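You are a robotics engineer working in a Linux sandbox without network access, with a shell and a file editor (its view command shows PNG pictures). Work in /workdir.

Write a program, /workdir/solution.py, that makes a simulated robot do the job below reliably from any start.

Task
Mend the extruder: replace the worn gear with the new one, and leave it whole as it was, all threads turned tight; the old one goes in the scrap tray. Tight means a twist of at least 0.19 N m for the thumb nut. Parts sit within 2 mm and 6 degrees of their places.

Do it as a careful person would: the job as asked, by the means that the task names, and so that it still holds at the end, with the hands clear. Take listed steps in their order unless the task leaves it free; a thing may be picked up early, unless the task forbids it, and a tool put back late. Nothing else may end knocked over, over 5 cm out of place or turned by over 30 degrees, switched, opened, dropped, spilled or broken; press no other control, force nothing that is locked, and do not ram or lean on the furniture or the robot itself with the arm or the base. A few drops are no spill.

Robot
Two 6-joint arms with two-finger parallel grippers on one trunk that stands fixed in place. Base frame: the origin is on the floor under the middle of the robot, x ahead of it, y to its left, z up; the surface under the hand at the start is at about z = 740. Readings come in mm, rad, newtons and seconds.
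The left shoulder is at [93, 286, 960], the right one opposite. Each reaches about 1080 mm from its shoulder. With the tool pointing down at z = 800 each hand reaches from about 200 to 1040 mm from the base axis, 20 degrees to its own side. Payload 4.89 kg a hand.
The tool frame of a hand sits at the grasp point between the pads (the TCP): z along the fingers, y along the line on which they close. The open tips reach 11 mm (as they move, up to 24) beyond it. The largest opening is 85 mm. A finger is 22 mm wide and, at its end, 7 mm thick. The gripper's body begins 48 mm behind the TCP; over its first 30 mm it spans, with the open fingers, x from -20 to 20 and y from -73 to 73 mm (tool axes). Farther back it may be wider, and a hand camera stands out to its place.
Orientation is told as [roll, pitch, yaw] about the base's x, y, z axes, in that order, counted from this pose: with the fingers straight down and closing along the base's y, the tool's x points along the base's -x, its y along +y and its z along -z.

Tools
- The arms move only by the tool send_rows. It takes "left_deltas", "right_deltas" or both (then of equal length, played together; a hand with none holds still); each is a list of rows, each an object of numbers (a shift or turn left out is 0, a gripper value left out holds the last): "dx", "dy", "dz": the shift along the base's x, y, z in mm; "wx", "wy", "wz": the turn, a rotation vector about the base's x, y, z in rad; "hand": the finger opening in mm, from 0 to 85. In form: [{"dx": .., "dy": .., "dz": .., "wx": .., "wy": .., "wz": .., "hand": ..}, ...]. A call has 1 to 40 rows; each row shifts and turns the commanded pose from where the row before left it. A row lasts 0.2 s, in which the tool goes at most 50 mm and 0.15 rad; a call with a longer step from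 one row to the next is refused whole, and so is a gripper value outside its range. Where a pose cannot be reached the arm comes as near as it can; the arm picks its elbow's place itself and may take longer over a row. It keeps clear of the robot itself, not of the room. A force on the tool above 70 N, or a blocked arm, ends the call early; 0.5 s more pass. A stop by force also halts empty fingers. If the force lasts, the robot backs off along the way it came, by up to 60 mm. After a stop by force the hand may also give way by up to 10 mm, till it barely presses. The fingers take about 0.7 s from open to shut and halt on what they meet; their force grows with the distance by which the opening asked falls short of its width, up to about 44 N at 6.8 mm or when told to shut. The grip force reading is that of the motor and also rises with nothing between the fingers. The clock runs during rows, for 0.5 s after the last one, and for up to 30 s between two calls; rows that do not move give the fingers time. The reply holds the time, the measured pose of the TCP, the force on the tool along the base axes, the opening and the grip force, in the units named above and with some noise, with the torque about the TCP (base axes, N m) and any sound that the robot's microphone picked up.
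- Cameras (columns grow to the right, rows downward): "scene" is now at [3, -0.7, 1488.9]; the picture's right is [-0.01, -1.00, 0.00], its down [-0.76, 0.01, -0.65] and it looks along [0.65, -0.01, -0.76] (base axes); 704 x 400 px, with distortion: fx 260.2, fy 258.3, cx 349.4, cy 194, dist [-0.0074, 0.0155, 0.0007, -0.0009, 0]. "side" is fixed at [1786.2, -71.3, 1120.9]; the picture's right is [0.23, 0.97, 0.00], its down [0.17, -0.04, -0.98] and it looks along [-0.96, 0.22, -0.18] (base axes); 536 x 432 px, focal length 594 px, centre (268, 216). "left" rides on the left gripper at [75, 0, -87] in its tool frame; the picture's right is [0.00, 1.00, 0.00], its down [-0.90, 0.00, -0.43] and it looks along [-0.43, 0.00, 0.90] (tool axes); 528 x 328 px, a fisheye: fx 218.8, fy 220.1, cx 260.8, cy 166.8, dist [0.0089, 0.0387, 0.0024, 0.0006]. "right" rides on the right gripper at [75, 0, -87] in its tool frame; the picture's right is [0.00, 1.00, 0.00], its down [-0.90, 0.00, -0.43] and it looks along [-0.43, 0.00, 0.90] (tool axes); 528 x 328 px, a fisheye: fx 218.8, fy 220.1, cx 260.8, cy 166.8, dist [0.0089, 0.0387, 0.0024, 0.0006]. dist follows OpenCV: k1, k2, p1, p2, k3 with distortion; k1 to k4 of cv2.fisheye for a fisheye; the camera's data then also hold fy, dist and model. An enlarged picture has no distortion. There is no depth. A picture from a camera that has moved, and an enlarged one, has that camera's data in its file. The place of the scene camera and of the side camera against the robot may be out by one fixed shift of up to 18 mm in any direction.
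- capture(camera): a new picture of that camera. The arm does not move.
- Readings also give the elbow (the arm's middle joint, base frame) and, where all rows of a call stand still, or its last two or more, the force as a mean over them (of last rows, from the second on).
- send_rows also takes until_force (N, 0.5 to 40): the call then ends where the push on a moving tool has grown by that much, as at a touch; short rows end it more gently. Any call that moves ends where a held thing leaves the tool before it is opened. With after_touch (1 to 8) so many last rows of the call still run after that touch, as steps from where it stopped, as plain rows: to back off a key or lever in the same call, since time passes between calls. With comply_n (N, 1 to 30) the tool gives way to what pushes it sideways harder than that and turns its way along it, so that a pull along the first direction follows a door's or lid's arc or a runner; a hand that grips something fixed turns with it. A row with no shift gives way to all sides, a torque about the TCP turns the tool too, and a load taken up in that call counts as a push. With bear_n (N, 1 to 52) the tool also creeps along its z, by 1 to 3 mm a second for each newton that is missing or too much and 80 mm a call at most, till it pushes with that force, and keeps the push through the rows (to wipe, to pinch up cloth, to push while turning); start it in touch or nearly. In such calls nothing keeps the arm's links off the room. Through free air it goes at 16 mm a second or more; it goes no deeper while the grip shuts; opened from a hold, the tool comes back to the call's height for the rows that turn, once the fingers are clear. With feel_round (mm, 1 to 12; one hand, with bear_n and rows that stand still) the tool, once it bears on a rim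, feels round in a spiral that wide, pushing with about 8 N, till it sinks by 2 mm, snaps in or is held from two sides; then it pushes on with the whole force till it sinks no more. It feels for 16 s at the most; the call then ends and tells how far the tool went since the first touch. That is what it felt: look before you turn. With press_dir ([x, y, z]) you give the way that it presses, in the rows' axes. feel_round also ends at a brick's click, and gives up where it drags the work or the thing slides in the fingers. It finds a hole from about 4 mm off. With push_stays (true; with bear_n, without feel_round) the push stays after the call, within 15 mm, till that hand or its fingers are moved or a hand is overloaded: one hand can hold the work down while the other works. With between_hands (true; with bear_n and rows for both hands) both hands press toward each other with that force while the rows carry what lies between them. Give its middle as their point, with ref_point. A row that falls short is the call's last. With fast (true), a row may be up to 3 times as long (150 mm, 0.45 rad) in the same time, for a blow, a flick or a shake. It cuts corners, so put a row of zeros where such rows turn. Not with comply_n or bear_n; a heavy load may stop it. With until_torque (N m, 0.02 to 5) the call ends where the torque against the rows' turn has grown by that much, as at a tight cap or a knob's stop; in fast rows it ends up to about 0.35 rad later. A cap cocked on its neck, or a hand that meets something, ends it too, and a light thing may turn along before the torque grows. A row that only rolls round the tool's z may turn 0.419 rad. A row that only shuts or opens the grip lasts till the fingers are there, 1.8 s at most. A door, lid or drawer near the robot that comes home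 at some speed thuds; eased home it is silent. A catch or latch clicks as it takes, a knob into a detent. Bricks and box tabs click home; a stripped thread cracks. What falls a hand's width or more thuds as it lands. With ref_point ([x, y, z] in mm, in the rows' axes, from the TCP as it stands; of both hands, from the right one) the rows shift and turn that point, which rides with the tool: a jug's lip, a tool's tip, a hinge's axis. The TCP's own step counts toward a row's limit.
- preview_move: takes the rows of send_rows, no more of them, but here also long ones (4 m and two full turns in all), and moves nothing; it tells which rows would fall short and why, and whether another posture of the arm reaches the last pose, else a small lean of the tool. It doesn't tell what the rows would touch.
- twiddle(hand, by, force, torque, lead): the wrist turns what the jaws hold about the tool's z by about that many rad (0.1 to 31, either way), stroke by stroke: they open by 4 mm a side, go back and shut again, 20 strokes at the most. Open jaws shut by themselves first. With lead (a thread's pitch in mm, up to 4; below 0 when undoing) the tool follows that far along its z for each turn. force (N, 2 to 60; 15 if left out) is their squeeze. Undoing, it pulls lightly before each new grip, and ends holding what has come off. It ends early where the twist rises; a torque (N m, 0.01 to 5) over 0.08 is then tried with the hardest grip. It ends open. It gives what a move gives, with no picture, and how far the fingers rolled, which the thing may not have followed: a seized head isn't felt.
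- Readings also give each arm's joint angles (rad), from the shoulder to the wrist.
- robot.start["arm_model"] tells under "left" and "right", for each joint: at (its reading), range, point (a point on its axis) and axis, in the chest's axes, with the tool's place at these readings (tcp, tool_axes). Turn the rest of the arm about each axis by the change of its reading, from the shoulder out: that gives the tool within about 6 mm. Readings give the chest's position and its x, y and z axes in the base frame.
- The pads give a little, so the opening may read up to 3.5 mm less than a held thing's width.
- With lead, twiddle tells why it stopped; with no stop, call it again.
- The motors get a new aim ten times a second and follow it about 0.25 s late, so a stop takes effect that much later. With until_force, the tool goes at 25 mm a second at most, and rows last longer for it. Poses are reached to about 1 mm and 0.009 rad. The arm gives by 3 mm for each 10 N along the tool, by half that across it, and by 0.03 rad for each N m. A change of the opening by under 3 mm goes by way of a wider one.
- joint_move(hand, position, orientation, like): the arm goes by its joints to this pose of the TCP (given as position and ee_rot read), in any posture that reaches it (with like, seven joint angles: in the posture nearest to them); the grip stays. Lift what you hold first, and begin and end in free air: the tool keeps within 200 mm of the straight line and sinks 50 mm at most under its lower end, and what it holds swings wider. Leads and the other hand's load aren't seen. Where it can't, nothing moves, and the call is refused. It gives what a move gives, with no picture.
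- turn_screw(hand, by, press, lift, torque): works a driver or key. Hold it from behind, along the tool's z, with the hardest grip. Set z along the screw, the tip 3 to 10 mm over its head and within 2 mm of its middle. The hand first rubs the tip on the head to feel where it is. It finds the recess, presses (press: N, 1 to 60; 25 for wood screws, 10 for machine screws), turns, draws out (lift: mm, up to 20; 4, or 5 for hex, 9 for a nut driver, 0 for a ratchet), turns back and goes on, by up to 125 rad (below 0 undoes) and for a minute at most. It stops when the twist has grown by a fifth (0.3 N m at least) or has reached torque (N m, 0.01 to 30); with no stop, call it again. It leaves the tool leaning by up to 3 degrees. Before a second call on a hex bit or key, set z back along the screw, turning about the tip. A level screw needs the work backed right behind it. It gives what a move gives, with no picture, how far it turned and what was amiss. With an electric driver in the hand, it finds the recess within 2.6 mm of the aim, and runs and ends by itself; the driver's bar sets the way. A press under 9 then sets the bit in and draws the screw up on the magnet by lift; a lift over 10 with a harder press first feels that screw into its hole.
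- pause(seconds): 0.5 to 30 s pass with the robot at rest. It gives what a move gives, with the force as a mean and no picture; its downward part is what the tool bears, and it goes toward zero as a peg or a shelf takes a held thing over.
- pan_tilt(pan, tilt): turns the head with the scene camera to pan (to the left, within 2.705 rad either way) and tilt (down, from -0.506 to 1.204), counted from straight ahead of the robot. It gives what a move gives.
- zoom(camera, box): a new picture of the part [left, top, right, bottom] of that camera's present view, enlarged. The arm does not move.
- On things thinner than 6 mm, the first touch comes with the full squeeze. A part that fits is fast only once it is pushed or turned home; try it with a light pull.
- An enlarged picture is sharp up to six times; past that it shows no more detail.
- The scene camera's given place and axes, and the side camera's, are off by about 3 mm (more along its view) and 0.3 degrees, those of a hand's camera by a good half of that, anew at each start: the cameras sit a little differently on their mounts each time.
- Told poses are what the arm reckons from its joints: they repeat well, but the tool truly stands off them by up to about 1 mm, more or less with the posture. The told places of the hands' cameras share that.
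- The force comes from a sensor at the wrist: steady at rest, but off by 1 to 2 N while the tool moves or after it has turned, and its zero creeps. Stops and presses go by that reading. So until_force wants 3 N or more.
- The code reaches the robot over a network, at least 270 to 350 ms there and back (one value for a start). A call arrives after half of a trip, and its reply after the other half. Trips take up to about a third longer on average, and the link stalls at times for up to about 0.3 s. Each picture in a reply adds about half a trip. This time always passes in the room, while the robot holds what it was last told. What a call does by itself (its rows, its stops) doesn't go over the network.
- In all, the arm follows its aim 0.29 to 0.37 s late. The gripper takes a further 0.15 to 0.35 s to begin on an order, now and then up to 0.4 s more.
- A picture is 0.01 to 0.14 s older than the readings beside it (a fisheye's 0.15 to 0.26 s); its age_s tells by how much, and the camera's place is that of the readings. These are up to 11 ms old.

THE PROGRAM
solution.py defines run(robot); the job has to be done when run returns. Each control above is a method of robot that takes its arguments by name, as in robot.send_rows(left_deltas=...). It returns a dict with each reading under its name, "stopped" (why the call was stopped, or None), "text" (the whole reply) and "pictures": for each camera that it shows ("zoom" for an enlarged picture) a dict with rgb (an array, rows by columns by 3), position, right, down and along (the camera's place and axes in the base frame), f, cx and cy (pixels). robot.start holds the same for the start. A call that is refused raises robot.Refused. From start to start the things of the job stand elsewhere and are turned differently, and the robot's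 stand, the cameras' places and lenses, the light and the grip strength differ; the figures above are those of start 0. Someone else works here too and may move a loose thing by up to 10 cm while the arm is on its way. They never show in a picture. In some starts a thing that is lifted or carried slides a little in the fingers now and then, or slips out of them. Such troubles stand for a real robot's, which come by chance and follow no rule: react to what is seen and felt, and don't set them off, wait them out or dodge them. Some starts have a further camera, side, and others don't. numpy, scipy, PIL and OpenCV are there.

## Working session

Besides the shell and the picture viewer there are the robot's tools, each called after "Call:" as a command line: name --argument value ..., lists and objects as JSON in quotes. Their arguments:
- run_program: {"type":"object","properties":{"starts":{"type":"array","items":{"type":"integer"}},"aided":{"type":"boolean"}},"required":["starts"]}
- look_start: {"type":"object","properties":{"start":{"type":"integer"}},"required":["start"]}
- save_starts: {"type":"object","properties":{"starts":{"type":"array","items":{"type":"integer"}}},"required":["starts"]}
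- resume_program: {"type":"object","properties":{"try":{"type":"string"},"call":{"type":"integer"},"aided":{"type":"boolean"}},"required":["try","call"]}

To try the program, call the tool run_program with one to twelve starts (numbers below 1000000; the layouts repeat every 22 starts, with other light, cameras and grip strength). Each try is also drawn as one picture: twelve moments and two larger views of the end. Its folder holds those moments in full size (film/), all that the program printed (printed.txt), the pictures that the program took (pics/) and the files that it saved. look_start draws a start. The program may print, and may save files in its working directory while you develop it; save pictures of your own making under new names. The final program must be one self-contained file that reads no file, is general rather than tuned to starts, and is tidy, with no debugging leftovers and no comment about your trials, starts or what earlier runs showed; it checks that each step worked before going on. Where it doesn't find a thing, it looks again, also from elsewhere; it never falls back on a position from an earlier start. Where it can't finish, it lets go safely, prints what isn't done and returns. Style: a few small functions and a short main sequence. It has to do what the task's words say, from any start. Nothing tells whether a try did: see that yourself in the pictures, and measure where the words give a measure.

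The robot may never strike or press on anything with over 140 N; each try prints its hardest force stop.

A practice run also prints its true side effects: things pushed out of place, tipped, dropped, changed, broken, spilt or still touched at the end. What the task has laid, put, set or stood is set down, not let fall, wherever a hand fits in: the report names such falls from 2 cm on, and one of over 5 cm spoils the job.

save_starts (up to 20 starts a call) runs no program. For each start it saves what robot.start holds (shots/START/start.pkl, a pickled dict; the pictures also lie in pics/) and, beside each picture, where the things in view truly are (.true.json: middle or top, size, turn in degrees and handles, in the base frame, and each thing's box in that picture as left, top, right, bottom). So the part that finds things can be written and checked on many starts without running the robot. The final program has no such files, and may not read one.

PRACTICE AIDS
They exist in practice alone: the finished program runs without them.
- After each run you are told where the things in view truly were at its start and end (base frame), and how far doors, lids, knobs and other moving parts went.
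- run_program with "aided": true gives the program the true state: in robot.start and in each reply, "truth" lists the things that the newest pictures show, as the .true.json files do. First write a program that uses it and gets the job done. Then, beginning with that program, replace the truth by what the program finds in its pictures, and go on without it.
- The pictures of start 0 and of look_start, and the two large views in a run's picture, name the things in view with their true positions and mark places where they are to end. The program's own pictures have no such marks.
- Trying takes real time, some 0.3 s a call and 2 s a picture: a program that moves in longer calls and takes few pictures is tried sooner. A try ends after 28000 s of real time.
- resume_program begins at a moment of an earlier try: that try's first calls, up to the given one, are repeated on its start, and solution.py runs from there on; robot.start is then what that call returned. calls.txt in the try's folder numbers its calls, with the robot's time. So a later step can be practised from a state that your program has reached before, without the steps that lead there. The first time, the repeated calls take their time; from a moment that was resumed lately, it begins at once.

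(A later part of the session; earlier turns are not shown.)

Call:
run_program --starts '[1,3,4,6,18,21]' --aided true

```text
start 1: the program ran to its end; ended at 573 s after 219 calls; force stops 0; side effects: none; picture: runs/016_start1/film.png
truly, at the start (base frame, mm): new gear middle [704.0, -11.0, 749.0], turned 80.0 degrees; extruder cover middle [831.0, 39.0, 804.0], turned 135.0 degrees; thumb nut middle [861.0, 8.0, 817.0], turned 135.0 degrees; thumb nut middle [800.0, 69.0, 817.0], turned 135.0 degrees; worn gear middle [831.0, 39.0, 787.0], turned 135.0 degrees; scrap top [869.0, -144.0, 744.0], turned 125.0 degrees; leaflet middle [615.0, -212.0, 873.0], turned 134.0 degrees; scrap tray middle [869.0, -144.0, 751.0], turned 125.0 degrees; spare part holder middle [583.0, 46.0, 750.0], turned 135.0 degrees; contour slice middle [946.0, -331.0, 745.0], turned 135.0 degrees
truly, at the end (base frame, mm): new gear middle [831.0, 39.0, 787.0], turned 115.0 degrees; extruder cover middle [832.0, 39.0, 804.0], turned 135.0 degrees; thumb nut middle [861.0, 8.0, 817.0], turned -95.0 degrees; thumb nut middle [800.0, 69.0, 817.0], turned -73.0 degrees; worn gear middle [872.0, -143.0, 753.0], turned 63.0 degrees; scrap top [869.0, -144.0, 744.0], turned 125.0 degrees; leaflet middle [615.0, -212.0, 873.0], turned 134.0 degrees; green cloth middle [487.0, -770.0, 903.0], its own corners [[723.0, -787.0, 905.0], [482.0, -544.0, 903.0], [262.0, -751.0, 905.0], [503.0, -994.0, 903.0]], 100% lying open
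565 The extruder is mended.

start 3: the program ran to its end; ended at 573 s after 232 calls; force stops 0; side effects: none; picture: runs/016_start3/film.png
truly, at the start (base frame, mm): new gear middle [649.0, -59.0, 758.0], turned -12.0 degrees; extruder cover middle [704.0, -53.0, 804.0], turned -135.0 degrees; thumb nut middle [734.0, -22.0, 817.0], turned -135.0 degrees; thumb nut middle [673.0, -83.0, 817.0], turned -135.0 degrees; worn gear middle [704.0, -53.0, 787.0], turned -135.0 degrees; scrap top [839.0, 45.0, 744.0], turned 151.0 degrees; spare part holder middle [697.0, -300.0, 750.0], turned -135.0 degrees; leaflet middle [915.0, -282.0, 873.0], turned -133.0 degrees; scrap tray middle [839.0, 45.0, 751.0], turned 151.0 degrees
truly, at the end (base frame, mm): new gear middle [704.0, -53.0, 787.0], turned -28.0 degrees; extruder cover middle [704.0, -53.0, 804.0], turned -135.0 degrees; thumb nut middle [734.0, -22.0, 817.0], turned 5.0 degrees; thumb nut middle [673.0, -83.0, 817.0], turned 28.0 degrees; worn gear middle [839.0, 46.0, 753.0], turned -107.0 degrees; scrap top [839.0, 45.0, 744.0], turned 151.0 degrees; spare part holder middle [697.0, -300.0, 750.0], turned -135.0 degrees
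337 far thumb nut: it is no longer where it was
567 The extruder is mended.

start 4: the program ran to its end; ended at 706 s after 288 calls; force stops 0; side effects: none; picture: runs/016_start4/film.png
truly, at the start (base frame, mm): new gear middle [733.0, 92.0, 750.0], turned 128.0 degrees; extruder cover middle [866.0, 145.0, 804.0], turned 135.0 degrees; thumb nut middle [897.0, 115.0, 817.0], turned 135.0 degrees; thumb nut middle [836.0, 175.0, 817.0], turned 135.0 degrees; scrap top [861.0, 1.0, 744.0], turned 134.0 degrees; leaflet middle [650.0, -107.0, 873.0], turned 138.0 degrees; spare part holder middle [686.0, 85.0, 750.0], turned 127.0 degrees
truly, at the end (base frame, mm): new gear middle [866.0, 145.0, 787.0], turned 149.0 degrees; extruder cover middle [866.0, 145.0, 804.0], turned 135.0 degrees; thumb nut middle [897.0, 115.0, 817.0], turned -120.0 degrees; thumb nut middle [836.0, 175.0, 817.0], turned -110.0 degrees; worn gear middle [862.0, 2.0, 753.0], turned 71.0 degrees; scrap top [861.0, 1.0, 744.0], turned 134.0 degrees; green cloth middle [522.0, -664.0, 903.0], its own corners [[758.0, -681.0, 905.0], [517.0, -438.0, 903.0], [297.0, -645.0, 905.0], [539.0, -888.0, 903.0]], 100% lying open
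302 new gear: stopped in row 11 (left hand): the held thing left the tool; the commanded pose is now the measured one
397 cover: it has slid in the fingers
427 cover: it has slid in the fingers
699 The extruder is mended.

start 6: the program ran to its end; ended at 595 s after 226 calls; force stops 0; side effects: none; picture: runs/016_start6/film.png
truly, at the start (base frame, mm): new gear middle [457.0, 41.0, 749.0], turned 122.0 degrees; extruder cover middle [760.0, 39.0, 804.0], turned 135.0 degrees; thumb nut middle [791.0, 8.0, 817.0], turned 135.0 degrees; thumb nut middle [730.0, 69.0, 817.0], turned 135.0 degrees; worn gear middle [760.0, 39.0, 787.0], turned 135.0 degrees; scrap top [706.0, -88.0, 744.0], turned 124.0 degrees; leaflet middle [524.0, -197.0, 873.0], turned 135.0 degrees; scrap tray middle [706.0, -88.0, 751.0], turned 124.0 degrees; contour slice middle [875.0, -331.0, 745.0], turned 135.0 degrees; spare part holder middle [513.0, 46.0, 750.0], turned 135.0 degrees; contour slice middle [930.0, -276.0, 745.0], turned 135.0 degrees
truly, at the end (base frame, mm): new gear middle [760.0, 39.0, 787.0], turned 127.0 degrees; extruder cover middle [761.0, 39.0, 804.0], turned 135.0 degrees; thumb nut middle [791.0, 8.0, 817.0], turned -133.0 degrees; thumb nut middle [730.0, 69.0, 817.0], turned -23.0 degrees; worn gear middle [707.0, -87.0, 753.0], turned 55.0 degrees; scrap top [706.0, -88.0, 744.0], turned 124.0 degrees; leaflet middle [524.0, -197.0, 873.0], turned 135.0 degrees; green cloth middle [416.0, -770.0, 903.0], its own corners [[652.0, -787.0, 905.0], [411.0, -544.0, 903.0], [191.0, -751.0, 905.0], [433.0, -994.0, 903.0]], 100% lying open
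588 The extruder is mended.

start 18: the program ran to its end; ended at 576 s after 219 calls; force stops 0; side effects: none; picture: runs/016_start18/film.png
truly, at the start (base frame, mm): new gear middle [835.0, -95.0, 749.0], turned 129.0 degrees; extruder cover middle [795.0, 4.0, 804.0], turned 135.0 degrees; thumb nut middle [826.0, -27.0, 817.0], turned 135.0 degrees; thumb nut middle [765.0, 34.0, 817.0], turned 135.0 degrees; worn gear middle [795.0, 4.0, 787.0], turned 135.0 degrees; scrap top [730.0, -134.0, 744.0], turned -132.0 degrees; leaflet middle [587.0, -259.0, 873.0], turned 135.0 degrees; spare part holder middle [548.0, 11.0, 750.0], turned 135.0 degrees; scrap tray middle [730.0, -134.0, 751.0], turned -132.0 degrees
truly, at the end (base frame, mm): new gear middle [796.0, 4.0, 787.0], turned -147.0 degrees; extruder cover middle [796.0, 3.0, 804.0], turned 135.0 degrees; thumb nut middle [826.0, -27.0, 817.0], turned -21.0 degrees; thumb nut middle [765.0, 34.0, 817.0], turned -51.0 degrees; worn gear middle [729.0, -133.0, 753.0], turned 59.0 degrees; scrap top [730.0, -134.0, 744.0], turned -132.0 degrees; leaflet middle [587.0, -259.0, 873.0], turned 135.0 degrees; green cloth middle [452.0, -806.0, 903.0], its own corners [[687.0, -822.0, 905.0], [446.0, -579.0, 903.0], [227.0, -787.0, 905.0], [468.0, -1030.0, 903.0]], 100% lying open
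569 The extruder is mended.

start 21: the program ran to its end; ended at 576 s after 228 calls; force stops 0; side effects: none; picture: runs/016_start21/film.png
truly, at the start (base frame, mm): new gear middle [858.0, 275.0, 749.0], turned 52.0 degrees; extruder cover middle [902.0, 180.0, 804.0], turned 135.0 degrees; thumb nut middle [932.0, 150.0, 817.0], turned 135.0 degrees; thumb nut middle [871.0, 211.0, 817.0], turned 135.0 degrees; worn gear middle [902.0, 180.0, 787.0], turned 135.0 degrees; scrap top [851.0, 70.0, 744.0], turned 46.0 degrees; leaflet middle [722.0, -111.0, 873.0], turned 133.0 degrees; spare part holder middle [654.0, 187.0, 750.0], turned 135.0 degrees
truly, at the end (base frame, mm): new gear middle [902.0, 180.0, 787.0], turned 147.0 degrees; extruder cover middle [902.0, 180.0, 804.0], turned 135.0 degrees; thumb nut middle [932.0, 150.0, 817.0], turned -130.0 degrees; thumb nut middle [871.0, 211.0, 817.0], turned -19.0 degrees; worn gear middle [852.0, 72.0, 753.0], turned 75.0 degrees; scrap top [851.0, 70.0, 744.0], turned 46.0 degrees; green cloth middle [558.0, -629.0, 903.0], its own corners [[794.0, -645.0, 905.0], [553.0, -403.0, 903.0], [333.0, -610.0, 905.0], [574.0, -853.0, 903.0]], 100% lying open
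569 The extruder is mended.
```

```bash
cd /workdir; ls; ls dev runs; wc -l dev/p*.py; cat dev/build.sh
```

```text
dev
pics
runs
shots
solution.py
start0
dev:
base.py
build.sh
ed.py
harness.py
lg.py
meas.py
mont.py
mv.py
p1_vision.py
p2_hand.py
p3_job.py
py
sol.py
tab.py
tv.py
wr.py
x_torque.py

runs:
002_start1
004_start1
005_start1
006_start1
007_start1
008_start1
009_start1
010_start1
011_start1
012_start19
012_start3
012_start4
013_start0
013_start10
013_start19
014_start0
014_start10
014_start19
014_start3
015_start0
015_start19
016_start1
016_start18
016_start21
016_start3
016_start4
016_start6
  362 dev/p1_vision.py
  151 dev/p2_hand.py
  598 dev/p3_job.py
 1111 total
#!/bin/bash
cd /workdir
cat dev/p1_vision.py dev/p2_hand.py dev/p3_job.py > dev/sol.py
if [ "$1" = final ]; then cp dev/sol.py solution.py; else cat dev/sol.py dev/harness.py $1 > solution.py; fi
python -c "import solution" && wc -l dev/sol.py
```

```bash
cd /workdir; cat dev/p1_vision.py
```

```text
"""Replace the worn drive gear of the extruder.

Lengths are in mm, angles in rad. A pose is a 4 x 4 matrix in the base frame. A hand's
frame has its origin at the TCP, x away from the camera, y along the closing line, z up.
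An aim is a hand's pose as [x, y, z, yaw, pitch, roll], its yaw telling how the wrist is wound.
"""
from contextlib import suppress
from dataclasses import dataclass
from itertools import product

import cv2
import numpy as np
from scipy.spatial.transform import Rotation

BENCH = 740.0
UP = np.array([0.0, 0.0, 1.0])
ALL_ROUND = tuple(np.arange(36) * np.pi / 18)


class Mishap(Exception):
    """A try at a step went wrong; the step can be begun again."""


class Unfinished(Exception):
    """A step cannot be completed."""


# ---------------------------------------------------------------- geometry

def pose_of(position, yaw=0.0, pitch=0.0, roll=0.0):
    pose = np.eye(4)
    pose[:3, :3] = Rotation.from_euler("xyz", [roll, pitch, yaw]).as_matrix()
    pose[:3, 3] = position
    return pose


def pose_at(aim):
    return pose_of(aim[:3], *aim[3:])


def raised(aim, by):
    return aim + by * np.eye(6)[2]


def to_base(pose, points):
    return np.asarray(points) @ pose[:3, :3].T + pose[:3, 3]


def to_local(pose, points):
    return (np.asarray(points) - pose[:3, 3]) @ pose[:3, :3]


def nudged(pose, change):
    """The pose shifted by change[:3] and turned about its origin by change[3:]."""
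    moved = pose.copy()
    moved[:3, 3] += change[:3]
    moved[:3, :3] = Rotation.from_rotvec(change[3:]).as_matrix() @ pose[:3, :3]
    return moved


def at_height(point, z):
    return np.array([point[0], point[1], z], float)


def heading(vector):
    return np.arctan2(vector[1], vector[0])


def wrap(angle, period=2 * np.pi):
    return (angle + period / 2) % period - period / 2


def apart(a, b):
    """Distance between two points as seen from above."""
    return np.hypot(a[0] - b[0], a[1] - b[1])


def unit(vectors):
    return vectors / (np.linalg.norm(vectors, axis=-1, keepdims=True) + 1e-12)


# ---------------------------------------------------------------- shapes

def rounded_outline(x, half_x, half_y, radius, count):
    """Evenly spaced points of a rounded rectangle about (x, 0), with their tangents."""
    angles = (np.arange(241) + 0.5) * np.pi / 120
    ring = np.c_[np.cos(angles), np.sin(angles), 0 * angles]
    line = radius * ring + np.sign(ring) * [half_x - radius, half_y - radius, 0] + [x, 0, 0]
    way = np.r_[0, np.cumsum(np.linalg.norm(np.diff(line, axis=0), axis=1))]
    stops = np.linspace(0, way[-1], count, endpoint=False)
    points = np.stack([np.interp(stops, way, column) for column in line.T], 1)
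    return points, unit(np.roll(points, -1, 0) - np.roll(points, 1, 0))


class Shape:
    """A solid made of prisms (x, half length, half width, corner radius, foot, top), with
    further visible circles (x, radius, z) such as the mouths of bores. Teeth, if it has
    any, run along the wall of the first prism."""

    def __init__(self, prisms, circles=(), toothed=False):
        self.prisms = prisms
        self.radius = max(abs(x) + r + np.hypot(a - r, b - r) for x, a, b, r, _, _ in prisms)
        self.foot = min(prism[4] for prism in prisms)
        self.top = max(prism[5] for prism in prisms)
        self.area = 3.5 * prisms[0][1] * prisms[0][2]
        self.round = all(prism[1] == prism[3] for prism in prisms)
        self.walls = [rounded_outline(*prism[:4], 97) for prism in prisms]
        rims = [(points + z * UP, tangents)
                for (points, tangents), prism in zip(self.walls, prisms) for z in prism[4:]]
        for x, radius, z in circles:
            points, tangents = rounded_outline(x, radius, radius, radius, 97)
            rims.append((points + z * UP, tangents))
        self.points = np.vstack([points for points, _ in rims])
        self.tangents = np.vstack([tangents for _, tangents in rims])
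        heights = np.linspace(*prisms[0][4:], 6)[1:-1] if toothed else []
        self.teeth = np.reshape([self.walls[0][0] + z * UP for z in heights], (-1, 3))

    def contains(self, points, margin=-0.05):
        inside = np.zeros(points.shape[:-1], bool)
        for x, half_x, half_y, radius, foot, top in self.prisms:
            dx = np.maximum(np.abs(points[..., 0] - x) - half_x + radius, 0)
            dy = np.maximum(np.abs(points[..., 1]) - half_y + radius, 0)
            inside |= ((np.hypot(dx, dy) < radius + margin)
                       & (points[..., 2] > foot - margin) & (points[..., 2] < top + margin))
        return inside

    def edges(self, pose, eye, with_teeth=False):
        """Points and tangents, in the base frame, of the edges that show from eye."""
        eye = to_local(pose, eye)
        points, tangents = [self.points], [self.tangents]
        if with_teeth:
            points.append(self.teeth)
            tangents.append(0 * self.teeth + UP)
        for (wall, along), prism in zip(self.walls, self.prisms):
            facing = np.cross(eye - wall, along)[:, 2] > 0
            heights = np.arange(prism[4] + 0.5, prism[5], self.radius / 20)
            for point in wall[facing != np.roll(facing, 1)]:
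                points.append(point + np.outer(heights, UP))
                tangents.append(np.tile(UP, (len(heights), 1)))
        points, tangents = np.vstack(points), np.vstack(tangents)
        sight = points + np.geomspace(0.4, 50, 14)[:, None, None] * unit(eye - points)
        shown = ~self.contains(sight).any(0)
        return to_base(pose, points[shown]), tangents[shown] @ pose[:3, :3].T

    def lowest(self, pose):
        return to_base(pose, self.points)[:, 2].min()


def disc(radius, foot, top, x=0.0):
    return x, radius, radius, radius, foot, top


STUDS = (-43.0, 43.0)
NUT = Shape([disc(12.7, -4, 7), disc(8, -7, -4)], [(0, 3.4, -7), (0, 3.4, 7)], toothed=True)
GEAR = Shape([disc(9.7, -8, 1), disc(8, 1, 8.2), disc(7.6, -9, -8)],
             [(0, 2.85, -9), (0, 2.85, 9), (0, 7.25, 9)], toothed=True)
COVER = Shape([(0, 54, 19, 10, -5.5, 5.5)], [(0, 6.4, 5.5)] + [(x, 3.35, 5.5) for x in STUDS])
TRAY = Shape([(0, 55, 42.5, 8, 8, 11), (0, 50, 37.5, 8, -11, -7)])
CLOSED = Shape(COVER.prisms + [disc(12.7, 8.5, 19.5, x) for x in STUDS],
               [(0, 6.4, 5.5)] + [(x, 3.4, 19.5) for x in STUDS])
EXTRUDER = Shape([(0, 75, 45, 1, -64.5, -55.5), (0, 53, 23.5, 1, -55.5, -26.5),
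                  (0, 56, 19, 10, -26.5, 5.5)] + CLOSED.prisms[1:])


# ---------------------------------------------------------------- pictures

def project(picture, points):
    """Pixel (column, row) at which each point shows."""
    rays = np.asarray(points, float) - picture["position"]
    x, y, z = (rays @ picture[axis] for axis in ("right", "down", "along"))
    k = picture.get("dist", np.zeros(4))
    across = np.hypot(x, y) + 1e-9
    if picture.get("model") == "fisheye":
        t = np.arctan2(across, z)
        spread = t * (1 + k[0] * t**2 + k[1] * t**4 + k[2] * t**6 + k[3] * t**8)
    else:
        t = across / np.maximum(z, 1e-3)
        spread = t * (1 + k[0] * np.minimum(t, 2)**2 + k[1] * np.minimum(t, 2)**4)
    column = picture["cx"] + picture["f"] * spread * x / across
    row = picture["cy"] + picture.get("fy", picture["f"]) * spread * y / across
    return np.stack([column, row], -1) - 0.5


def along_sight(picture, points, z):
    """Where the lines of sight through the points meet the level z."""
    rays = np.asarray(points, float) - picture["position"]
    return picture["position"] + rays * (z - picture["position"][2]) / rays[..., 2:]


def sample(image, pixels, border=cv2.BORDER_REPLICATE):
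    pixels = np.clip(pixels, -9, 9999).astype(np.float32)
    return cv2.remap(image, pixels[..., 0], pixels[..., 1], cv2.INTER_LINEAR, borderMode=border)


def level_grid(centre, reach, cell):
    """Points of a level square about centre: x grows with the column, y with the row."""
    steps = cell * np.arange(-int(reach / cell), int(reach / cell) + 1)
    x, y = np.meshgrid(steps, steps)
    return np.dstack([x, y, 0 * x]) + centre


def shades(picture):
    """The picture on a scale on which contrast depends little on the light."""
    if "shades" not in picture:
        rgb = cv2.GaussianBlur(picture["rgb"].astype(np.float32), (0, 0), 0.8)
        picture["shades"] = np.log(rgb + np.float32(0.3 * rgb.mean() + 1))
    return picture["shades"]


def edge_field(picture, grid):
    """Edge directions on the grid, as the cosine and sine of twice the normal's angle."""
    view = cv2.GaussianBlur(sample(shades(picture), project(picture, grid)), (0, 0), 1.0)
    gy, gx = np.gradient(view, axis=(0, 1))
    field = np.dstack([(gx * gx - gy * gy).mean(2), (2 * gx * gy).mean(2)])
    power = (gx * gx + gy * gy).mean(2)
    return field / (0.5 * power + 0.5 * cv2.GaussianBlur(power, (0, 0), 2.0) + 2e-4)[..., None]


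def best_matches(picture, shape, poses, reach):
    """Slide each pose about on its level. Returns (score, pose) where each matches best."""
    centre = poses[0][:3, 3]
    pixel = np.linalg.norm(centre - picture["position"]) / picture["f"]
    cell = max(0.25 + shape.radius / 80, 0.7 * pixel)
    size = int((shape.radius + 2 * shape.top) / cell)
    field = edge_field(picture, level_grid(centre, size * cell + reach, cell))
    matches = []
    for pose in poses:
        points, tangents = shape.edges(pose, picture["position"], with_teeth=True)
        flat = along_sight(picture, points, centre[2])
        twice = 2 * heading((along_sight(picture, points + tangents, centre[2]) - flat).T)
        cells = np.clip(np.rint((flat - centre) / cell).astype(int) + size, 0, 2 * size)
        stencil = np.zeros((2 * size + 1, 2 * size + 1, 2), np.float32)
        np.add.at(stencil, (cells[:, 1], cells[:, 0]), -np.c_[np.cos(twice), np.sin(twice)])
        scores = cv2.matchTemplate(field, stencil, cv2.TM_CCORR) / len(points)
        _, score, _, spot = cv2.minMaxLoc(scores)
        shift = cell * (np.array(spot) - len(scores) // 2)
        matches.append((score, nudged(pose, np.r_[shift, 0, 0, 0, 0])))
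    return sorted(matches, key=lambda match: -match[0])


def nearest_edges(picture, pixels, normals, window):
    """For each pixel, how far along its normal an edge lies, and how distinct it is (0 to 1)."""
    steps = np.arange(-np.ceil(2 * window), np.ceil(2 * window) + 0.1, 0.25)
    line = pixels[:, None] + steps[:, None] * normals[:, None]
    across = normals[:, None, ::-1] * [1, -1]
    slope, sideways = (np.linalg.norm(sample(shades(picture), line + way)
                                      - sample(shades(picture), line - way), axis=2)
                       for way in (normals[:, None], across))
    crest = (slope >= np.roll(slope, 1, 1)) & (slope >= np.roll(slope, -1, 1)) & (slope > sideways)
    crest[:, [0, -1]] = False
    best = (crest * np.sqrt(slope) * np.exp(-0.5 * (steps / window)**2)).argmax(1)
    strength = (crest * slope)[np.arange(len(best)), best]
    return steps[best], strength**2 / (strength**2 + 0.07**2)


def refine(picture, shape, pose, freedom):
    """Fit the shape's edges to the picture. freedom is the doubt about each of the three
    shifts and turns. Returns the pose and the share of the edges that the picture shows."""
    pixel = np.linalg.norm(pose[:3, 3] - picture["position"]) / picture["f"]
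    freedom = np.asarray(freedom, float)
    change = np.zeros(6)
    for window in (1.2, 0.9, 0.6, 0.45, 0.35, 0.35):
        window *= max(1 / pixel, 3.0, shape.radius / 40 / pixel)
        points, tangents = shape.edges(pose, picture["position"])
        pixels = project(picture, points)
        normals = unit(project(picture, points + 0.1 * tangents) - pixels)[:, ::-1] * [1, -1]
        gaps, distinct = nearest_edges(picture, pixels, normals, window)
        motions = [*np.eye(3), *(np.cross(axis, points - pose[:3, 3]) for axis in np.eye(3))]
        slopes = np.stack([((project(picture, points + 1e-3 * motion) - pixels) * normals).sum(1)
                           for motion in motions], 1) * freedom / 1e-3
        weighted = slopes.T * distinct / (window**2 + gaps**2)
        step = np.linalg.solve(weighted @ slopes + np.eye(6), weighted @ gaps - change)
        change += step
        pose = nudged(pose, step * freedom)
    return pose, np.mean(distinct * (np.abs(gaps) < 1.2 * window))


def match(picture, shape, poses, reach, freedom):
    """The best fit of the shape within reach of any of the poses, and its quality."""
    fits = [(score, *refine(picture, shape, pose, freedom))
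            for score, pose in best_matches(picture, shape, poses, reach)[:3]]
    score, pose, shown = max(fits, key=lambda fit: fit[0] + fit[2])
    return pose, (score + shown) / 2


def attitudes(shape, ground):
    """The poses in which the shape can rest on a point of the ground."""
    upright = ground - shape.foot * UP
    if not shape.round:
        return [pose_of(upright, yaw) for yaw in np.arange(60) * np.pi / 60]
    lying = [pose_of(ground + shape.radius * UP, yaw, np.pi / 2) for yaw in ALL_ROUND]
    return [pose_of(upright), pose_of(upright, 0, np.pi)] + lying


def enlarge(robot, camera, view, point, radius):
    """A new picture of what lies within radius of the point in the camera's present view."""
    size = np.array(view["rgb"].shape[1::-1])
    half = radius * view["f"] / np.linalg.norm(point - view["position"])
    half = int(np.clip(1.15 * half, size[0] / 12, size[1] / 2 - 1))
    middle = np.clip(project(view, point), half, size - half).astype(int)
    box = np.r_[middle - half, middle + half].tolist()
    return robot.zoom(camera=camera, box=box)["pictures"]["zoom"]


# ---------------------------------------------------------------- colours

# Lowest and highest hue (degrees), saturation and value, where bare bench has (44, 0.3, 1).
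WOOD = (33, 0.2, 0.55), (58, 0.5, 1.3)
BRASS = (28, 0.55, 0.15), (58, 1, 9)
ORANGE = (12, 0.45, 0.4), (33, 1, 9)
RED = (-25, 0.3, 0.2), (12, 1, 9)
STEEL = (-180, 0, 0.25), (180, 0.18, 9)
DARK = (-180, 0, 0.01), (180, 1, 0.42)


class Plan:
    """A picture laid out as the view from above on a square about a point."""
    CELL = 2.0

    def __init__(self, picture, centre, reach):
        self.grid = level_grid(centre, reach, self.CELL)
        rgb = sample(picture["rgb"], project(picture, self.grid), cv2.BORDER_CONSTANT)
        rgb = cv2.GaussianBlur(rgb.astype(np.float32), (0, 0), 0.8)
        blueness = rgb[..., 2] / (rgb[..., :2].min(2) + 1)
        paleness = rgb[..., 1] * (blueness > 0.55) * (blueness < 0.94)
        wood = np.median(rgb[paleness >= 0.85 * np.percentile(paleness, 97)], 0) + 1
        self.hsv = cv2.cvtColor(rgb / wood * np.float32([1, 0.92, 0.7]), cv2.COLOR_RGB2HSV)
        self.hsv[..., 0] = wrap(self.hsv[..., 0], 360)
        self.bench = self.bare_bench()

    def coloured(self, colour):
        return ((self.hsv >= colour[0]) & (self.hsv <= colour[1])).all(2).astype(np.uint8)

    def bare_bench(self):
        """The largest even stretch of wood, with its specks and scratches."""
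        value = cv2.medianBlur(self.hsv[..., 2], 5)
        even = cv2.morphologyEx(value, cv2.MORPH_GRADIENT, brush(2)) < 0.2 * value
        wood = cv2.morphologyEx(self.coloured(WOOD) * even, cv2.MORPH_OPEN, brush(2))
        labels = cv2.connectedComponents(wood)[1]
        largest = np.bincount(labels.ravel(), (wood * value**4).ravel()).argmax()
        return cv2.morphologyEx(wood * (labels == largest), cv2.MORPH_CLOSE, brush(4))

    def patches(self, colour, area):
        """Middles of the patches of a colour that are about that large, each with the share
        of bare bench around it."""
        mask = cv2.morphologyEx(self.coloured(colour), cv2.MORPH_CLOSE, brush(2))
        mask = cv2.morphologyEx(mask, cv2.MORPH_OPEN, brush(2))
        count, labels, stats, _ = cv2.connectedComponentsWithStats(mask)
        for label in range(1, count):
            if 0.25 < stats[label, cv2.CC_STAT_AREA] * self.CELL**2 / area < 3.5:
                patch = np.uint8(labels == label)
                around = cv2.dilate(patch, brush(16)) > cv2.dilate(patch, brush(6))
                yield self.grid[patch > 0].mean(0), self.bench[around].mean()

    def taken(self, points):
        """For each point, from 0 over bare bench to 1 over anything else."""
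        cells = (points - self.grid[0, 0])[None, :, :2] / self.CELL
        return 1 - sample(255 * self.bench, cells)[0] / 255


def brush(radius):
    return cv2.getStructuringElement(cv2.MORPH_ELLIPSE, (2 * radius + 1, 2 * radius + 1))
```

```bash
cd /workdir; cat dev/p2_hand.py
```

```text
# ---------------------------------------------------------------- the hand

TRAVEL = BENCH + 128
LEANS = (0.0, -0.12, -0.24, -0.36, -0.5)
ROW_KEYS = ("dx", "dy", "dz", "wx", "wy", "wz")


def rows_between(start, end, step):
    """Rows that lead from one aim to another. An upright hand that only rolls does so faster."""
    change, turn = end - start, 0.145
    upright = np.abs([start[4:], end[4:]]).max() < 0.02
    if upright and abs(change[3]) > 0.3 and apart(start, end) < 3 and abs(change[2] / change[3]) < 0.4:
        centred = np.r_[end[:2], start[2:4], end[4:]]
        if not np.allclose(centred, start):
            return rows_between(start, centred, step) + rows_between(centred, end, step)
        turn = 0.41
    count = int(max(np.linalg.norm(change[:3]) / step, np.abs(change[3:]).sum() / turn)) + 1
    turns = Rotation.from_euler("ZYX", np.linspace(start[3:], end[3:], count + 1))
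    return [dict(zip(ROW_KEYS, np.r_[change[:3] / count, rotation].round(6).tolist()))
            for rotation in (turns[1:] * turns[:-1].inv()).as_rotvec()]


def hand_points(opening):
    """Points on the finger tips (the first twelve), fingers, camera and wrist."""
    gap = opening / 2
    rings = [(11, gap, -23), (11, gap + 7, -23), (11, gap + 12, 0), (18, gap + 25, 25),
             (20, 60, 48), (37, 70, 78), (45, 45, 150), (60, 60, 242)]
    points = [(x * i, y * j, z) for x, y, z in rings for i in (-1, 0, 1) for j in (-1, 1)]
    return np.array(points + [(x, y, 65) for x in (-60, -80, -100) for y in (-25, 0, 25)])


def carried(camera, pose):
    """The place and axes of a camera after a change of frame."""
    axes = {axis: pose[:3, :3] @ camera[axis] for axis in ("right", "down", "along")}
    return axes | {"position": to_base(pose, camera["position"])}


class Hand:
    """One arm with its gripper and camera."""

    def __init__(self, robot, side):
        self.robot, self.side = robot, side
        self.sign = 1 if side == "left" else -1
        self.reply = robot.start
        self.base = np.add(robot.start["chest position"], robot.start["arm_model"][side]["point"][0])
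        self.aim = self.measured()
        self.camera = carried(robot.start["pictures"][side], np.linalg.inv(self.pose))
        self.opening = 85.0
        self.load = self.gripped_at = None

    def read(self, name):
        return np.array(self.reply[f"{self.side}_{name}"], float)

    def measured(self):
        aim = np.r_[self.read("position"), self.read("ee_rot")[::-1]]
        aim[3] = self.wound(aim, aim[3])
        return aim

    @property
    def pose(self):
        return pose_at(self.measured())

    def bearing(self, point):
        """The heading of the arm when its wrist is over the point."""
        return heading(point[:3] - self.base) + self.sign * np.arcsin(134 / apart(point, self.base))

    def wound(self, point, yaw):
        return self.bearing(point) + wrap(yaw - self.bearing(point))

    def reaches(self, aim):
        """Whether the arm is long enough, its wrist in range and its forearm off the bench."""
        pose = pose_at(aim)
        wrist = to_base(pose, 242 * UP)
        across = pose_of(wrist, self.bearing(wrist))[:3, 1]
        link = unit(np.cross(across, pose[:3, 2]))
        forearm_end = wrist - 100 * link + self.sign * 134 * across
        twist = heading(link @ pose[:3, :3])
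        return (np.linalg.norm(forearm_end - self.base) < 815.5 and abs(twist) < 2.95
                and forearm_end[2] > BENCH + 110)

    def effort(self, aim):
        return 0.1 * abs(aim[3] - self.bearing(aim)) + 2 * abs(aim[4])

    def overhead(self, aim):
        """The aim at travelling height or above, drawn in as far as the arm needs."""
        aim = raised(aim, max(TRAVEL - aim[2], 0))
        while not self.reaches(aim) and apart(aim, self.base) > 800:
            aim[:2] += 3 * unit(self.base[:2] - aim[:2])
        return aim

    def move(self, *aims, opening=None, step=45, rests=0, tied=False, **options):
        """Set the fingers, then go through the aims. Returns whether a touch ended the move.
        A hand that is tied to something fixed stands off its aim, so its pose is no guide."""
        rows = []
        if opening is not None:
            self.opening = float(min(opening, 85))
            rows.append({"hand": self.opening})
        for aim in aims:
            rows += rows_between(self.aim, aim, step) + [{}] * rests
            self.aim = aim.copy()
        for first in range(0, len(rows), 40):
            self.reply = self.robot.send_rows(**{f"{self.side}_deltas": rows[first:first + 40]},
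                                              **options)
            if self.reply["stopped"]:
                break
        stopped = self.reply["stopped"]
        error = self.measured() - self.aim
        if stopped or not tied:
            sure = bool(stopped) | (np.abs(error) > [0.85] * 3 + [0.012] * 3)
            self.aim += np.where(sure, 1, 0.35) * error
        if stopped and "until_force" not in options:
            raise Mishap(stopped)
        return bool(stopped)

    def travel(self, aim):
        """Go to the aim, over the top of everything on the bench."""
        if apart(aim, self.aim) < 8 and np.abs(aim - self.aim)[3:].max() < 0.1:
            way = [aim]
        else:
            way = [raised(self.aim, 25)] if self.aim[2] < TRAVEL - 25 else []
            way += [self.overhead(self.aim), self.overhead(aim), aim]
        starts = [self.aim] + way
        self.move(*[stop for start, stop in zip(starts, way[:-1])
                    if min(np.abs(stop - start).max(), np.abs(stop - aim).max()) > 1], aim, rests=2)

    def hover(self, point, twist=0.0, height=TRAVEL):
        """Go over the point, leaning no more than needed."""
        aims = [np.r_[point[:2], height, self.bearing(point) + twist, lean, 0] for lean in LEANS]
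        self.travel(self.overhead(next(filter(self.reaches, aims), aims[-1 if twist == 0 else 0])))

    def retire(self):
        """Go up and out to the arm's own side."""
        rest = at_height(self.base + [420, 0, 0], 1100)
        high = self.overhead(raised(self.aim, rest[2] - self.aim[2]))
        self.move(self.overhead(self.aim), high, np.r_[rest, 0, 0, 0])

    def capture(self):
        picture = self.robot.capture(camera=self.side)["pictures"][self.side]
        return picture | carried(self.camera, self.pose)

    def look(self, point, radius):
        place = carried(self.camera, self.pose)
        view = self.robot.start["pictures"][self.side] | place
        return enlarge(self.robot, self.side, view, point, radius) | place

    def feel_in(self):
        """Feel round for the pin or hole under the held part, and press the part down."""
        self.reply = self.robot.send_rows(**{f"{self.side}_deltas": [{}] * 3}, bear_n=10, feel_round=4)
        self.aim = self.measured()
```

```bash
cd /workdir; sed -n 1,330p dev/p3_job.py
```

```text
# ---------------------------------------------------------------- finding things

GOOD_MATCH = 0.56
LOOSE = (3, 3, 6, 0.05, 0.05, 0.2)
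RESTING = (3, 3, 1e-3, 1e-5, 1e-5, 0.2)


@dataclass(eq=False)
class Part:
    name: str
    shape: Shape
    colour: tuple
    width: float = 0.0          # between the fingers
    depth: float = 0.0          # of the finger tips below its top
    turns: tuple = ALL_ROUND    # of the hand against the seat, where the fingers have room
    seat: np.ndarray = None     # its pose in the extruder
    pose: np.ndarray = None     # where it was last seen or left
    tight: bool = False

    def over_seat(self, within=4.0):
        return self.seat is not None and apart(self.pose[:, 3], self.seat[:, 3]) < within

    def seated(self):
        return self.over_seat(1.5) and abs(self.pose[2, 3] - self.seat[2, 3]) < 1 and self.upright()

    def upright(self):
        return self.pose[2, 2] > 0.7

    def lying(self):
        return abs(self.pose[2, 2]) <= 0.7


class Job:
    """The working hand and what is known of the things on the bench."""

    def __init__(self, robot):
        self.robot = robot
        self.hand = self.extruder = None
        self.head_error = np.zeros(3)
        across = (-np.pi / 2, np.pi / 2)
        self.nuts = [Part(f"{which} thumb nut", NUT, STEEL, 25.8, 11) for which in ("near", "far")]
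        self.cover = Part("cover", COVER, ORANGE, 38, 9.5, (0, np.pi))
        self.worn_gear = Part("worn gear", GEAR, DARK, 16, 6.5, across)
        self.new_gear = Part("new gear", GEAR, BRASS, 16, 6.5, across)
        self.tray = Part("scrap tray", TRAY, RED)
        self.parts = [*self.nuts, self.cover, self.worn_gear, self.new_gear]


def find_extruder(job):
    """Look about with the head for the orange cover with its two nuts."""
    level = BENCH - EXTRUDER.foot
    for pan in (0.0, 0.5, -0.5):
        job.robot.pan_tilt(pan=pan, tilt=0.75)
        view = job.robot.capture(camera="scene")["pictures"]["scene"]
        patches = Plan(view, [700, 0, level], 550).patches(ORANGE, COVER.area)
        fits = [match(enlarge(job.robot, "scene", view, place, 100), CLOSED,
                      attitudes(CLOSED, place + CLOSED.foot * UP), 30, RESTING)
                for place, bench in sorted(patches, key=lambda patch: -patch[1])[:5] if bench > 0.25]
        for pose, quality in sorted(fits, key=lambda fit: -fit[1])[:1]:
            if quality > GOOD_MATCH:
                job.extruder = pose
                return
    raise Unfinished("the extruder was not found")


def choose_hand(job):
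    """The left hand works if it reaches the extruder; the other one gets out of the way."""
    hands = [Hand(job.robot, "left"), Hand(job.robot, "right")]
    middle = job.extruder[:3, 3]
    if not hands[0].reaches(np.r_[middle + 40 * UP, hands[0].bearing(middle), 0, 0]):
        hands.reverse()
    job.hand = hands[0]
    hands[1].retire()


def measure(hand, shape, pose, reach, freedom, turns=(0,)):
    """Look closely at a fixed thing, again if need be, and return its pose."""
    for _ in range(3):
        picture = hand.look(pose[:3, 3], shape.radius + reach)
        poses = [nudged(pose, [0, 0, 0, 0, 0, turn]) for turn in turns]
        found, quality = match(picture, shape, poses, reach, freedom)
        if quality > GOOD_MATCH:
            return found
        hand.hover(hand.aim, 0.7 * (hand.aim[3] - hand.bearing(hand.aim)) + 0.4)
    raise Unfinished("the hand's camera does not make out the extruder")


def measure_seats(job, reach):
    """Measure the closed extruder from above, and note where each part belongs."""
    job.hand.hover(job.extruder[:3, 3], height=TRAVEL + reach)
    pose = measure(job.hand, CLOSED, job.extruder, reach, RESTING, np.arange(-4, 5) * 0.04)
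    if pose[:3, 0] @ (pose[:3, 3] - job.hand.base) < 0:
        pose = pose @ pose_of([0, 0, 0], np.pi)
    job.head_error += job.extruder[:3, 3] - pose[:3, 3]
    job.extruder = pose
    places = [(x, 0, 12.5) for x in STUDS] + [(0, 0, 0), (0, 0, -17.5), (0, 0, -17.5)]
    for part, place in zip(job.parts, places):
        part.seat = part.pose = pose @ pose_of(place)
    job.new_gear.pose = None


def calibrate_camera(job):
    """Look at one nut from several sides: what turns with the hand is the camera's error."""
    hand, seat = job.hand, job.nuts[0].seat
    terms, sightings = [], []
    for twist in (-2.1, 2.1, 0.0):
        hand.hover(seat[:3, 3], twist)
        sightings.append(measure(hand, NUT, seat, 12, LOOSE)[:3, 3] - seat[:3, 3])
        terms.append(np.c_[hand.pose[:3, :3], np.eye(3, 2)])
    hand.camera["position"] -= np.linalg.lstsq(np.vstack(terms), np.hstack(sightings), rcond=None)[0][:3]


def levels_under(job, part, point):
    """The heights of the surfaces on which the part could rest at a point."""
    spot = to_local(job.extruder, point)
    levels = [job.extruder[2, 3] + top for x, half_x, half_y, _, _, top in EXTRUDER.prisms[:3]
              if abs(spot[0] - x) < half_x and abs(spot[1]) < half_y] or [BENCH]
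    if part is job.tray:
        return [BENCH]
    if job.tray.pose is not None and in_tray(job, point):
        return [BENCH + 4]
    if apart(point, part.seat[:, 3]) < 6:
        levels.append(part.seat[2, 3] + part.shape.foot)
    return levels


def in_tray(job, point):
    return (np.abs(to_local(job.tray.pose, point)) < [48, 36, 12]).all()


def recognise(job, part, ground, reach):
    """Look for the part within reach of a point of the ground. Notes its pose if it is there."""
    shape = part.shape
    picture = job.hand.look(ground - shape.foot * UP, shape.radius + reach)
    others = [z for z in levels_under(job, part, ground) if abs(z - ground[2]) > 3]
    for z in [ground[2]] + others:
        poses = attitudes(shape, along_sight(picture, ground, z))
        pose, quality = match(picture, shape, poses, reach, LOOSE)
        if quality > GOOD_MATCH and is_itself(job, part, picture, pose):
            pose = settled(job, part, picture, pose)
            if not shape.round and part.pose is not None and pose[:3, 0] @ part.pose[:3, 0] < 0:
                pose = pose @ pose_of([0, 0, 0], np.pi)
            part.pose = pose
            return True
    return False


def is_itself(job, part, picture, pose):
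    """Tell the part from its twin: the gears by their colour, the nuts by their places."""
    if part.shape is GEAR:
        rgb = sample(picture["rgb"], project(picture, to_base(pose, 0.8 * GEAR.points))[None])[0]
        return (np.percentile(rgb[:, 1] - 1.0 * rgb[:, 2], 80) > 35) == (part is job.new_gear)
    return all(apart(pose[:, 3], other.pose[:, 3]) > 10
               for other in job.parts if other is not part and other.shape is part.shape)


def settled(job, part, picture, pose):
    """A part that seems to rest squarely on a known surface is fitted again as doing so."""
    shape, axis = part.shape, pose[:3, 2]
    tilt = np.arccos(np.clip(axis[2], -1, 1))
    square = round(tilt / (np.pi / 2)) * np.pi / 2
    resting = pose_of(pose[:3, 3], heading(axis if square else pose[:3, 0]), square)
    gap = min((shape.lowest(resting) - z for z in levels_under(job, part, pose[:3, 3])), key=abs)
    if abs(gap) > 0.035 * np.linalg.norm(pose[:3, 3] - picture["position"]) or abs(tilt - square) > 0.15:
        return pose
    resting[:3, 3] = along_sight(picture, pose[:3, 3], pose[2, 3] - gap)
    return refine(picture, shape, resting, RESTING)[0]


def ground_of(part):
    return at_height(part.pose[:, 3], part.shape.lowest(part.pose))


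def overview(job):
    picture = job.robot.capture(camera="scene")["pictures"]["scene"]
    return picture | {"position": picture["position"] - job.head_error}


def search_pictures(job):
    """Pictures of the bench from more and more places."""
    hand, middle = job.hand, job.extruder[:3, 3]
    yield overview(job)
    yield hand.capture()
    for twist in (0.0, 2.2, -2.2):
        hand.hover(middle + 130 * unit(hand.base - middle), twist, BENCH + 290)
        yield hand.capture()
    hand.retire()
    yield overview(job)


def likely_places(job, part):
    """Points of the ground where the part may be: where it was, then where its colour shows."""
    middle = at_height(job.extruder[:, 3], BENCH + 1.3 * part.shape.top)
    last = middle if part.pose is None else ground_of(part)
    if part.pose is not None:
        yield last
    for picture in search_pictures(job):
        patches = [(apart(place, last) / 800 - bench, *place[:2])
                   for place, bench in Plan(picture, middle, 460).patches(part.colour, part.shape.area)
                   if apart(place, middle) < (430 if bench > 0.4 else 120)]
        for _, x, y in sorted(patches)[:3]:
            yield np.array([x, y, BENCH])
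        if part.pose is not None:
            yield last


def locate(job, part):
    """Bring the hand over the part, wherever it now is, and measure how it lies."""
    hand, visited = job.hand, []
    for ground in likely_places(job, part):
        visits = sum(apart(ground, place) < 20 for place in visited)
        visited.append(ground)
        if visits < 3:
            if visits or apart(hand.aim, ground) > 25 or abs(hand.aim[4]) > 0.55:
                hand.hover(ground, (0.0, 1.5, -1.5)[visits])
            elif hand.aim[2] < TRAVEL - 5:
                hand.travel(hand.overhead(hand.aim))
            if recognise(job, part, ground, 45 if part is job.tray else 32):
                return
    raise Unfinished(f"the {part.name} was not found")


def clear_spot(job, room):
    """A point of bare bench near the extruder, in easy reach and with room around it."""
    middle = at_height(job.extruder[:, 3], BENCH)
    for _ in range(2):
        plan = Plan(overview(job), middle, 380)
        free = plan.bench * ~EXTRUDER.contains(to_local(job.extruder, plan.grid), 15)
        for part in job.parts:
            if part.pose is not None:
                free[apart(plan.grid.T, part.pose[:, 3]).T < 15] = 0
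        rooms = cv2.distanceTransform(free, cv2.DIST_L2, 5) * plan.CELL
        away, out = (apart(plan.grid.T, point).T for point in (middle, job.hand.base))
        merit = np.minimum(rooms, room + 35) - 0.2 * away - np.maximum(np.abs(out - 650) - 190, 0)
        best = np.where(rooms > room, merit, -np.inf).argmax()
        if rooms.flat[best] > room:
            return plan.grid.reshape(-1, 3)[best]
        job.hand.hover(middle)
    raise Mishap("no clear spot shows on the bench")


# ---------------------------------------------------------------- handling things

CLEAR = 20.0
PITCH = 1.0
THREAD_TURNS = 6
TIGHT = 0.19


def workable(hand, aim):
    return hand.reaches(aim) and hand.reaches(raised(aim, CLEAR))


def easiest(job, aims, cost=lambda aim: 0):
    """The cheapest of the aims that the hand can reach and rise from."""
    for aim in sorted(aims, key=lambda aim: job.hand.effort(aim) + cost(aim)):
        if workable(job.hand, aim):
            return aim
    raise Mishap("it is out of reach")


def crowding(job, aim, opening, plan=None):
    """How near the hand comes to the extruder, and to anything else that the plan shows."""
    points = to_base(pose_at(aim), hand_points(opening))
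    local = to_local(job.extruder, points)
    cost = sum(EXTRUDER.contains(local, margin).sum() / (1 + margin) for margin in (0, 3, 9))
    if plan is not None:
        taken = plan.taken(points)
        cost += 3 * taken[:12].mean() + taken[12:].mean()
    return cost


def placing_aims(hand, load, place, yaws):
    """The aims at which a load held in that pose stands upright with its middle at the place."""
    axis = load[:3, 2]
    lean = [-np.arcsin(axis[0]), np.arctan2(axis[1], axis[2])]
    return [np.r_[place - to_base(pose_of([0, 0, 0], yaw, *lean), load[:3, 3]),
                  hand.wound(place, yaw), lean] for yaw in yaws]


def seating_aims(hand, part, load):
    yaw = heading(part.seat[:, 0]) - (0 if part.shape.round else heading(load[:, 0]))
    turns = part.turns if part.shape.round else [0]
    aims = placing_aims(hand, load, part.seat[:3, 3], yaw + np.array(turns))
    return [aim for aim in aims if workable(hand, aim)]


def grip_aim(hand, part, yaw, lean, shift):
    """Where the hand grips the part, whose middle then lies that far along the hand's x."""
    middle = part.pose[:3, 3]
    tips = middle[2] + (-5 if part.lying() else part.shape.top - part.depth)
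    if not part.shape.round:
        yaw += wrap(heading(part.pose[:, 0]) - yaw, np.pi)
    return np.r_[to_base(pose_of(middle, yaw), [-shift, 0, 0])[:2],
                 tips + 23.5 * np.cos(lean) + 11 * abs(np.sin(lean)), hand.wound(middle, yaw), lean, 0]


def grip_choices(part):
    """The yaws, leans and shifts that suit the way the part lies."""
    if part.lying():
        return heading(-part.pose[:, 2]) + np.array([0, -0.25, 0.25]), LEANS[:3], [13 + part.shape.foot]
    if not part.upright():
        return ALL_ROUND, [-0.45], [0]
    if part.over_seat():
        return heading(part.seat[:, 0]) + np.array(part.turns), LEANS, [0]
    if part.shape.round:
        return ALL_ROUND, LEANS, [0, -4, 4]
    return heading(part.pose[:, 0]) + np.array([0, np.pi]), LEANS, [0]


def choose_grip(job, part, opening):
    """The yaw, lean and shift with most room from which the part can also go to its seat."""
    hand = job.hand
    plan = None if part.over_seat() else Plan(hand.capture(), ground_of(part) + 5 * UP, 200)
    yaws, leans, shifts = grip_choices(part)

    def cost(grip):
        aim = grip_aim(hand, part, *grip)
        awkward = 0.08 * abs(grip[2] - 7 * abs(grip[1])) + part.lying() * 9 * abs(grip[0] - yaws[0])
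        return hand.effort(aim) + awkward + (crowding(job, aim, opening, plan) if plan else 0)

    for grip in sorted(product(yaws, leans, shifts), key=cost):
        aim = grip_aim(hand, part, *grip)
        load = np.linalg.inv(pose_at(aim)) @ part.pose
        if workable(hand, aim) and (not part.upright()
                                    or 3 * len(seating_aims(hand, part, load)) >= len(part.turns)):
            return grip
    raise Mishap("it is out of reach")
```

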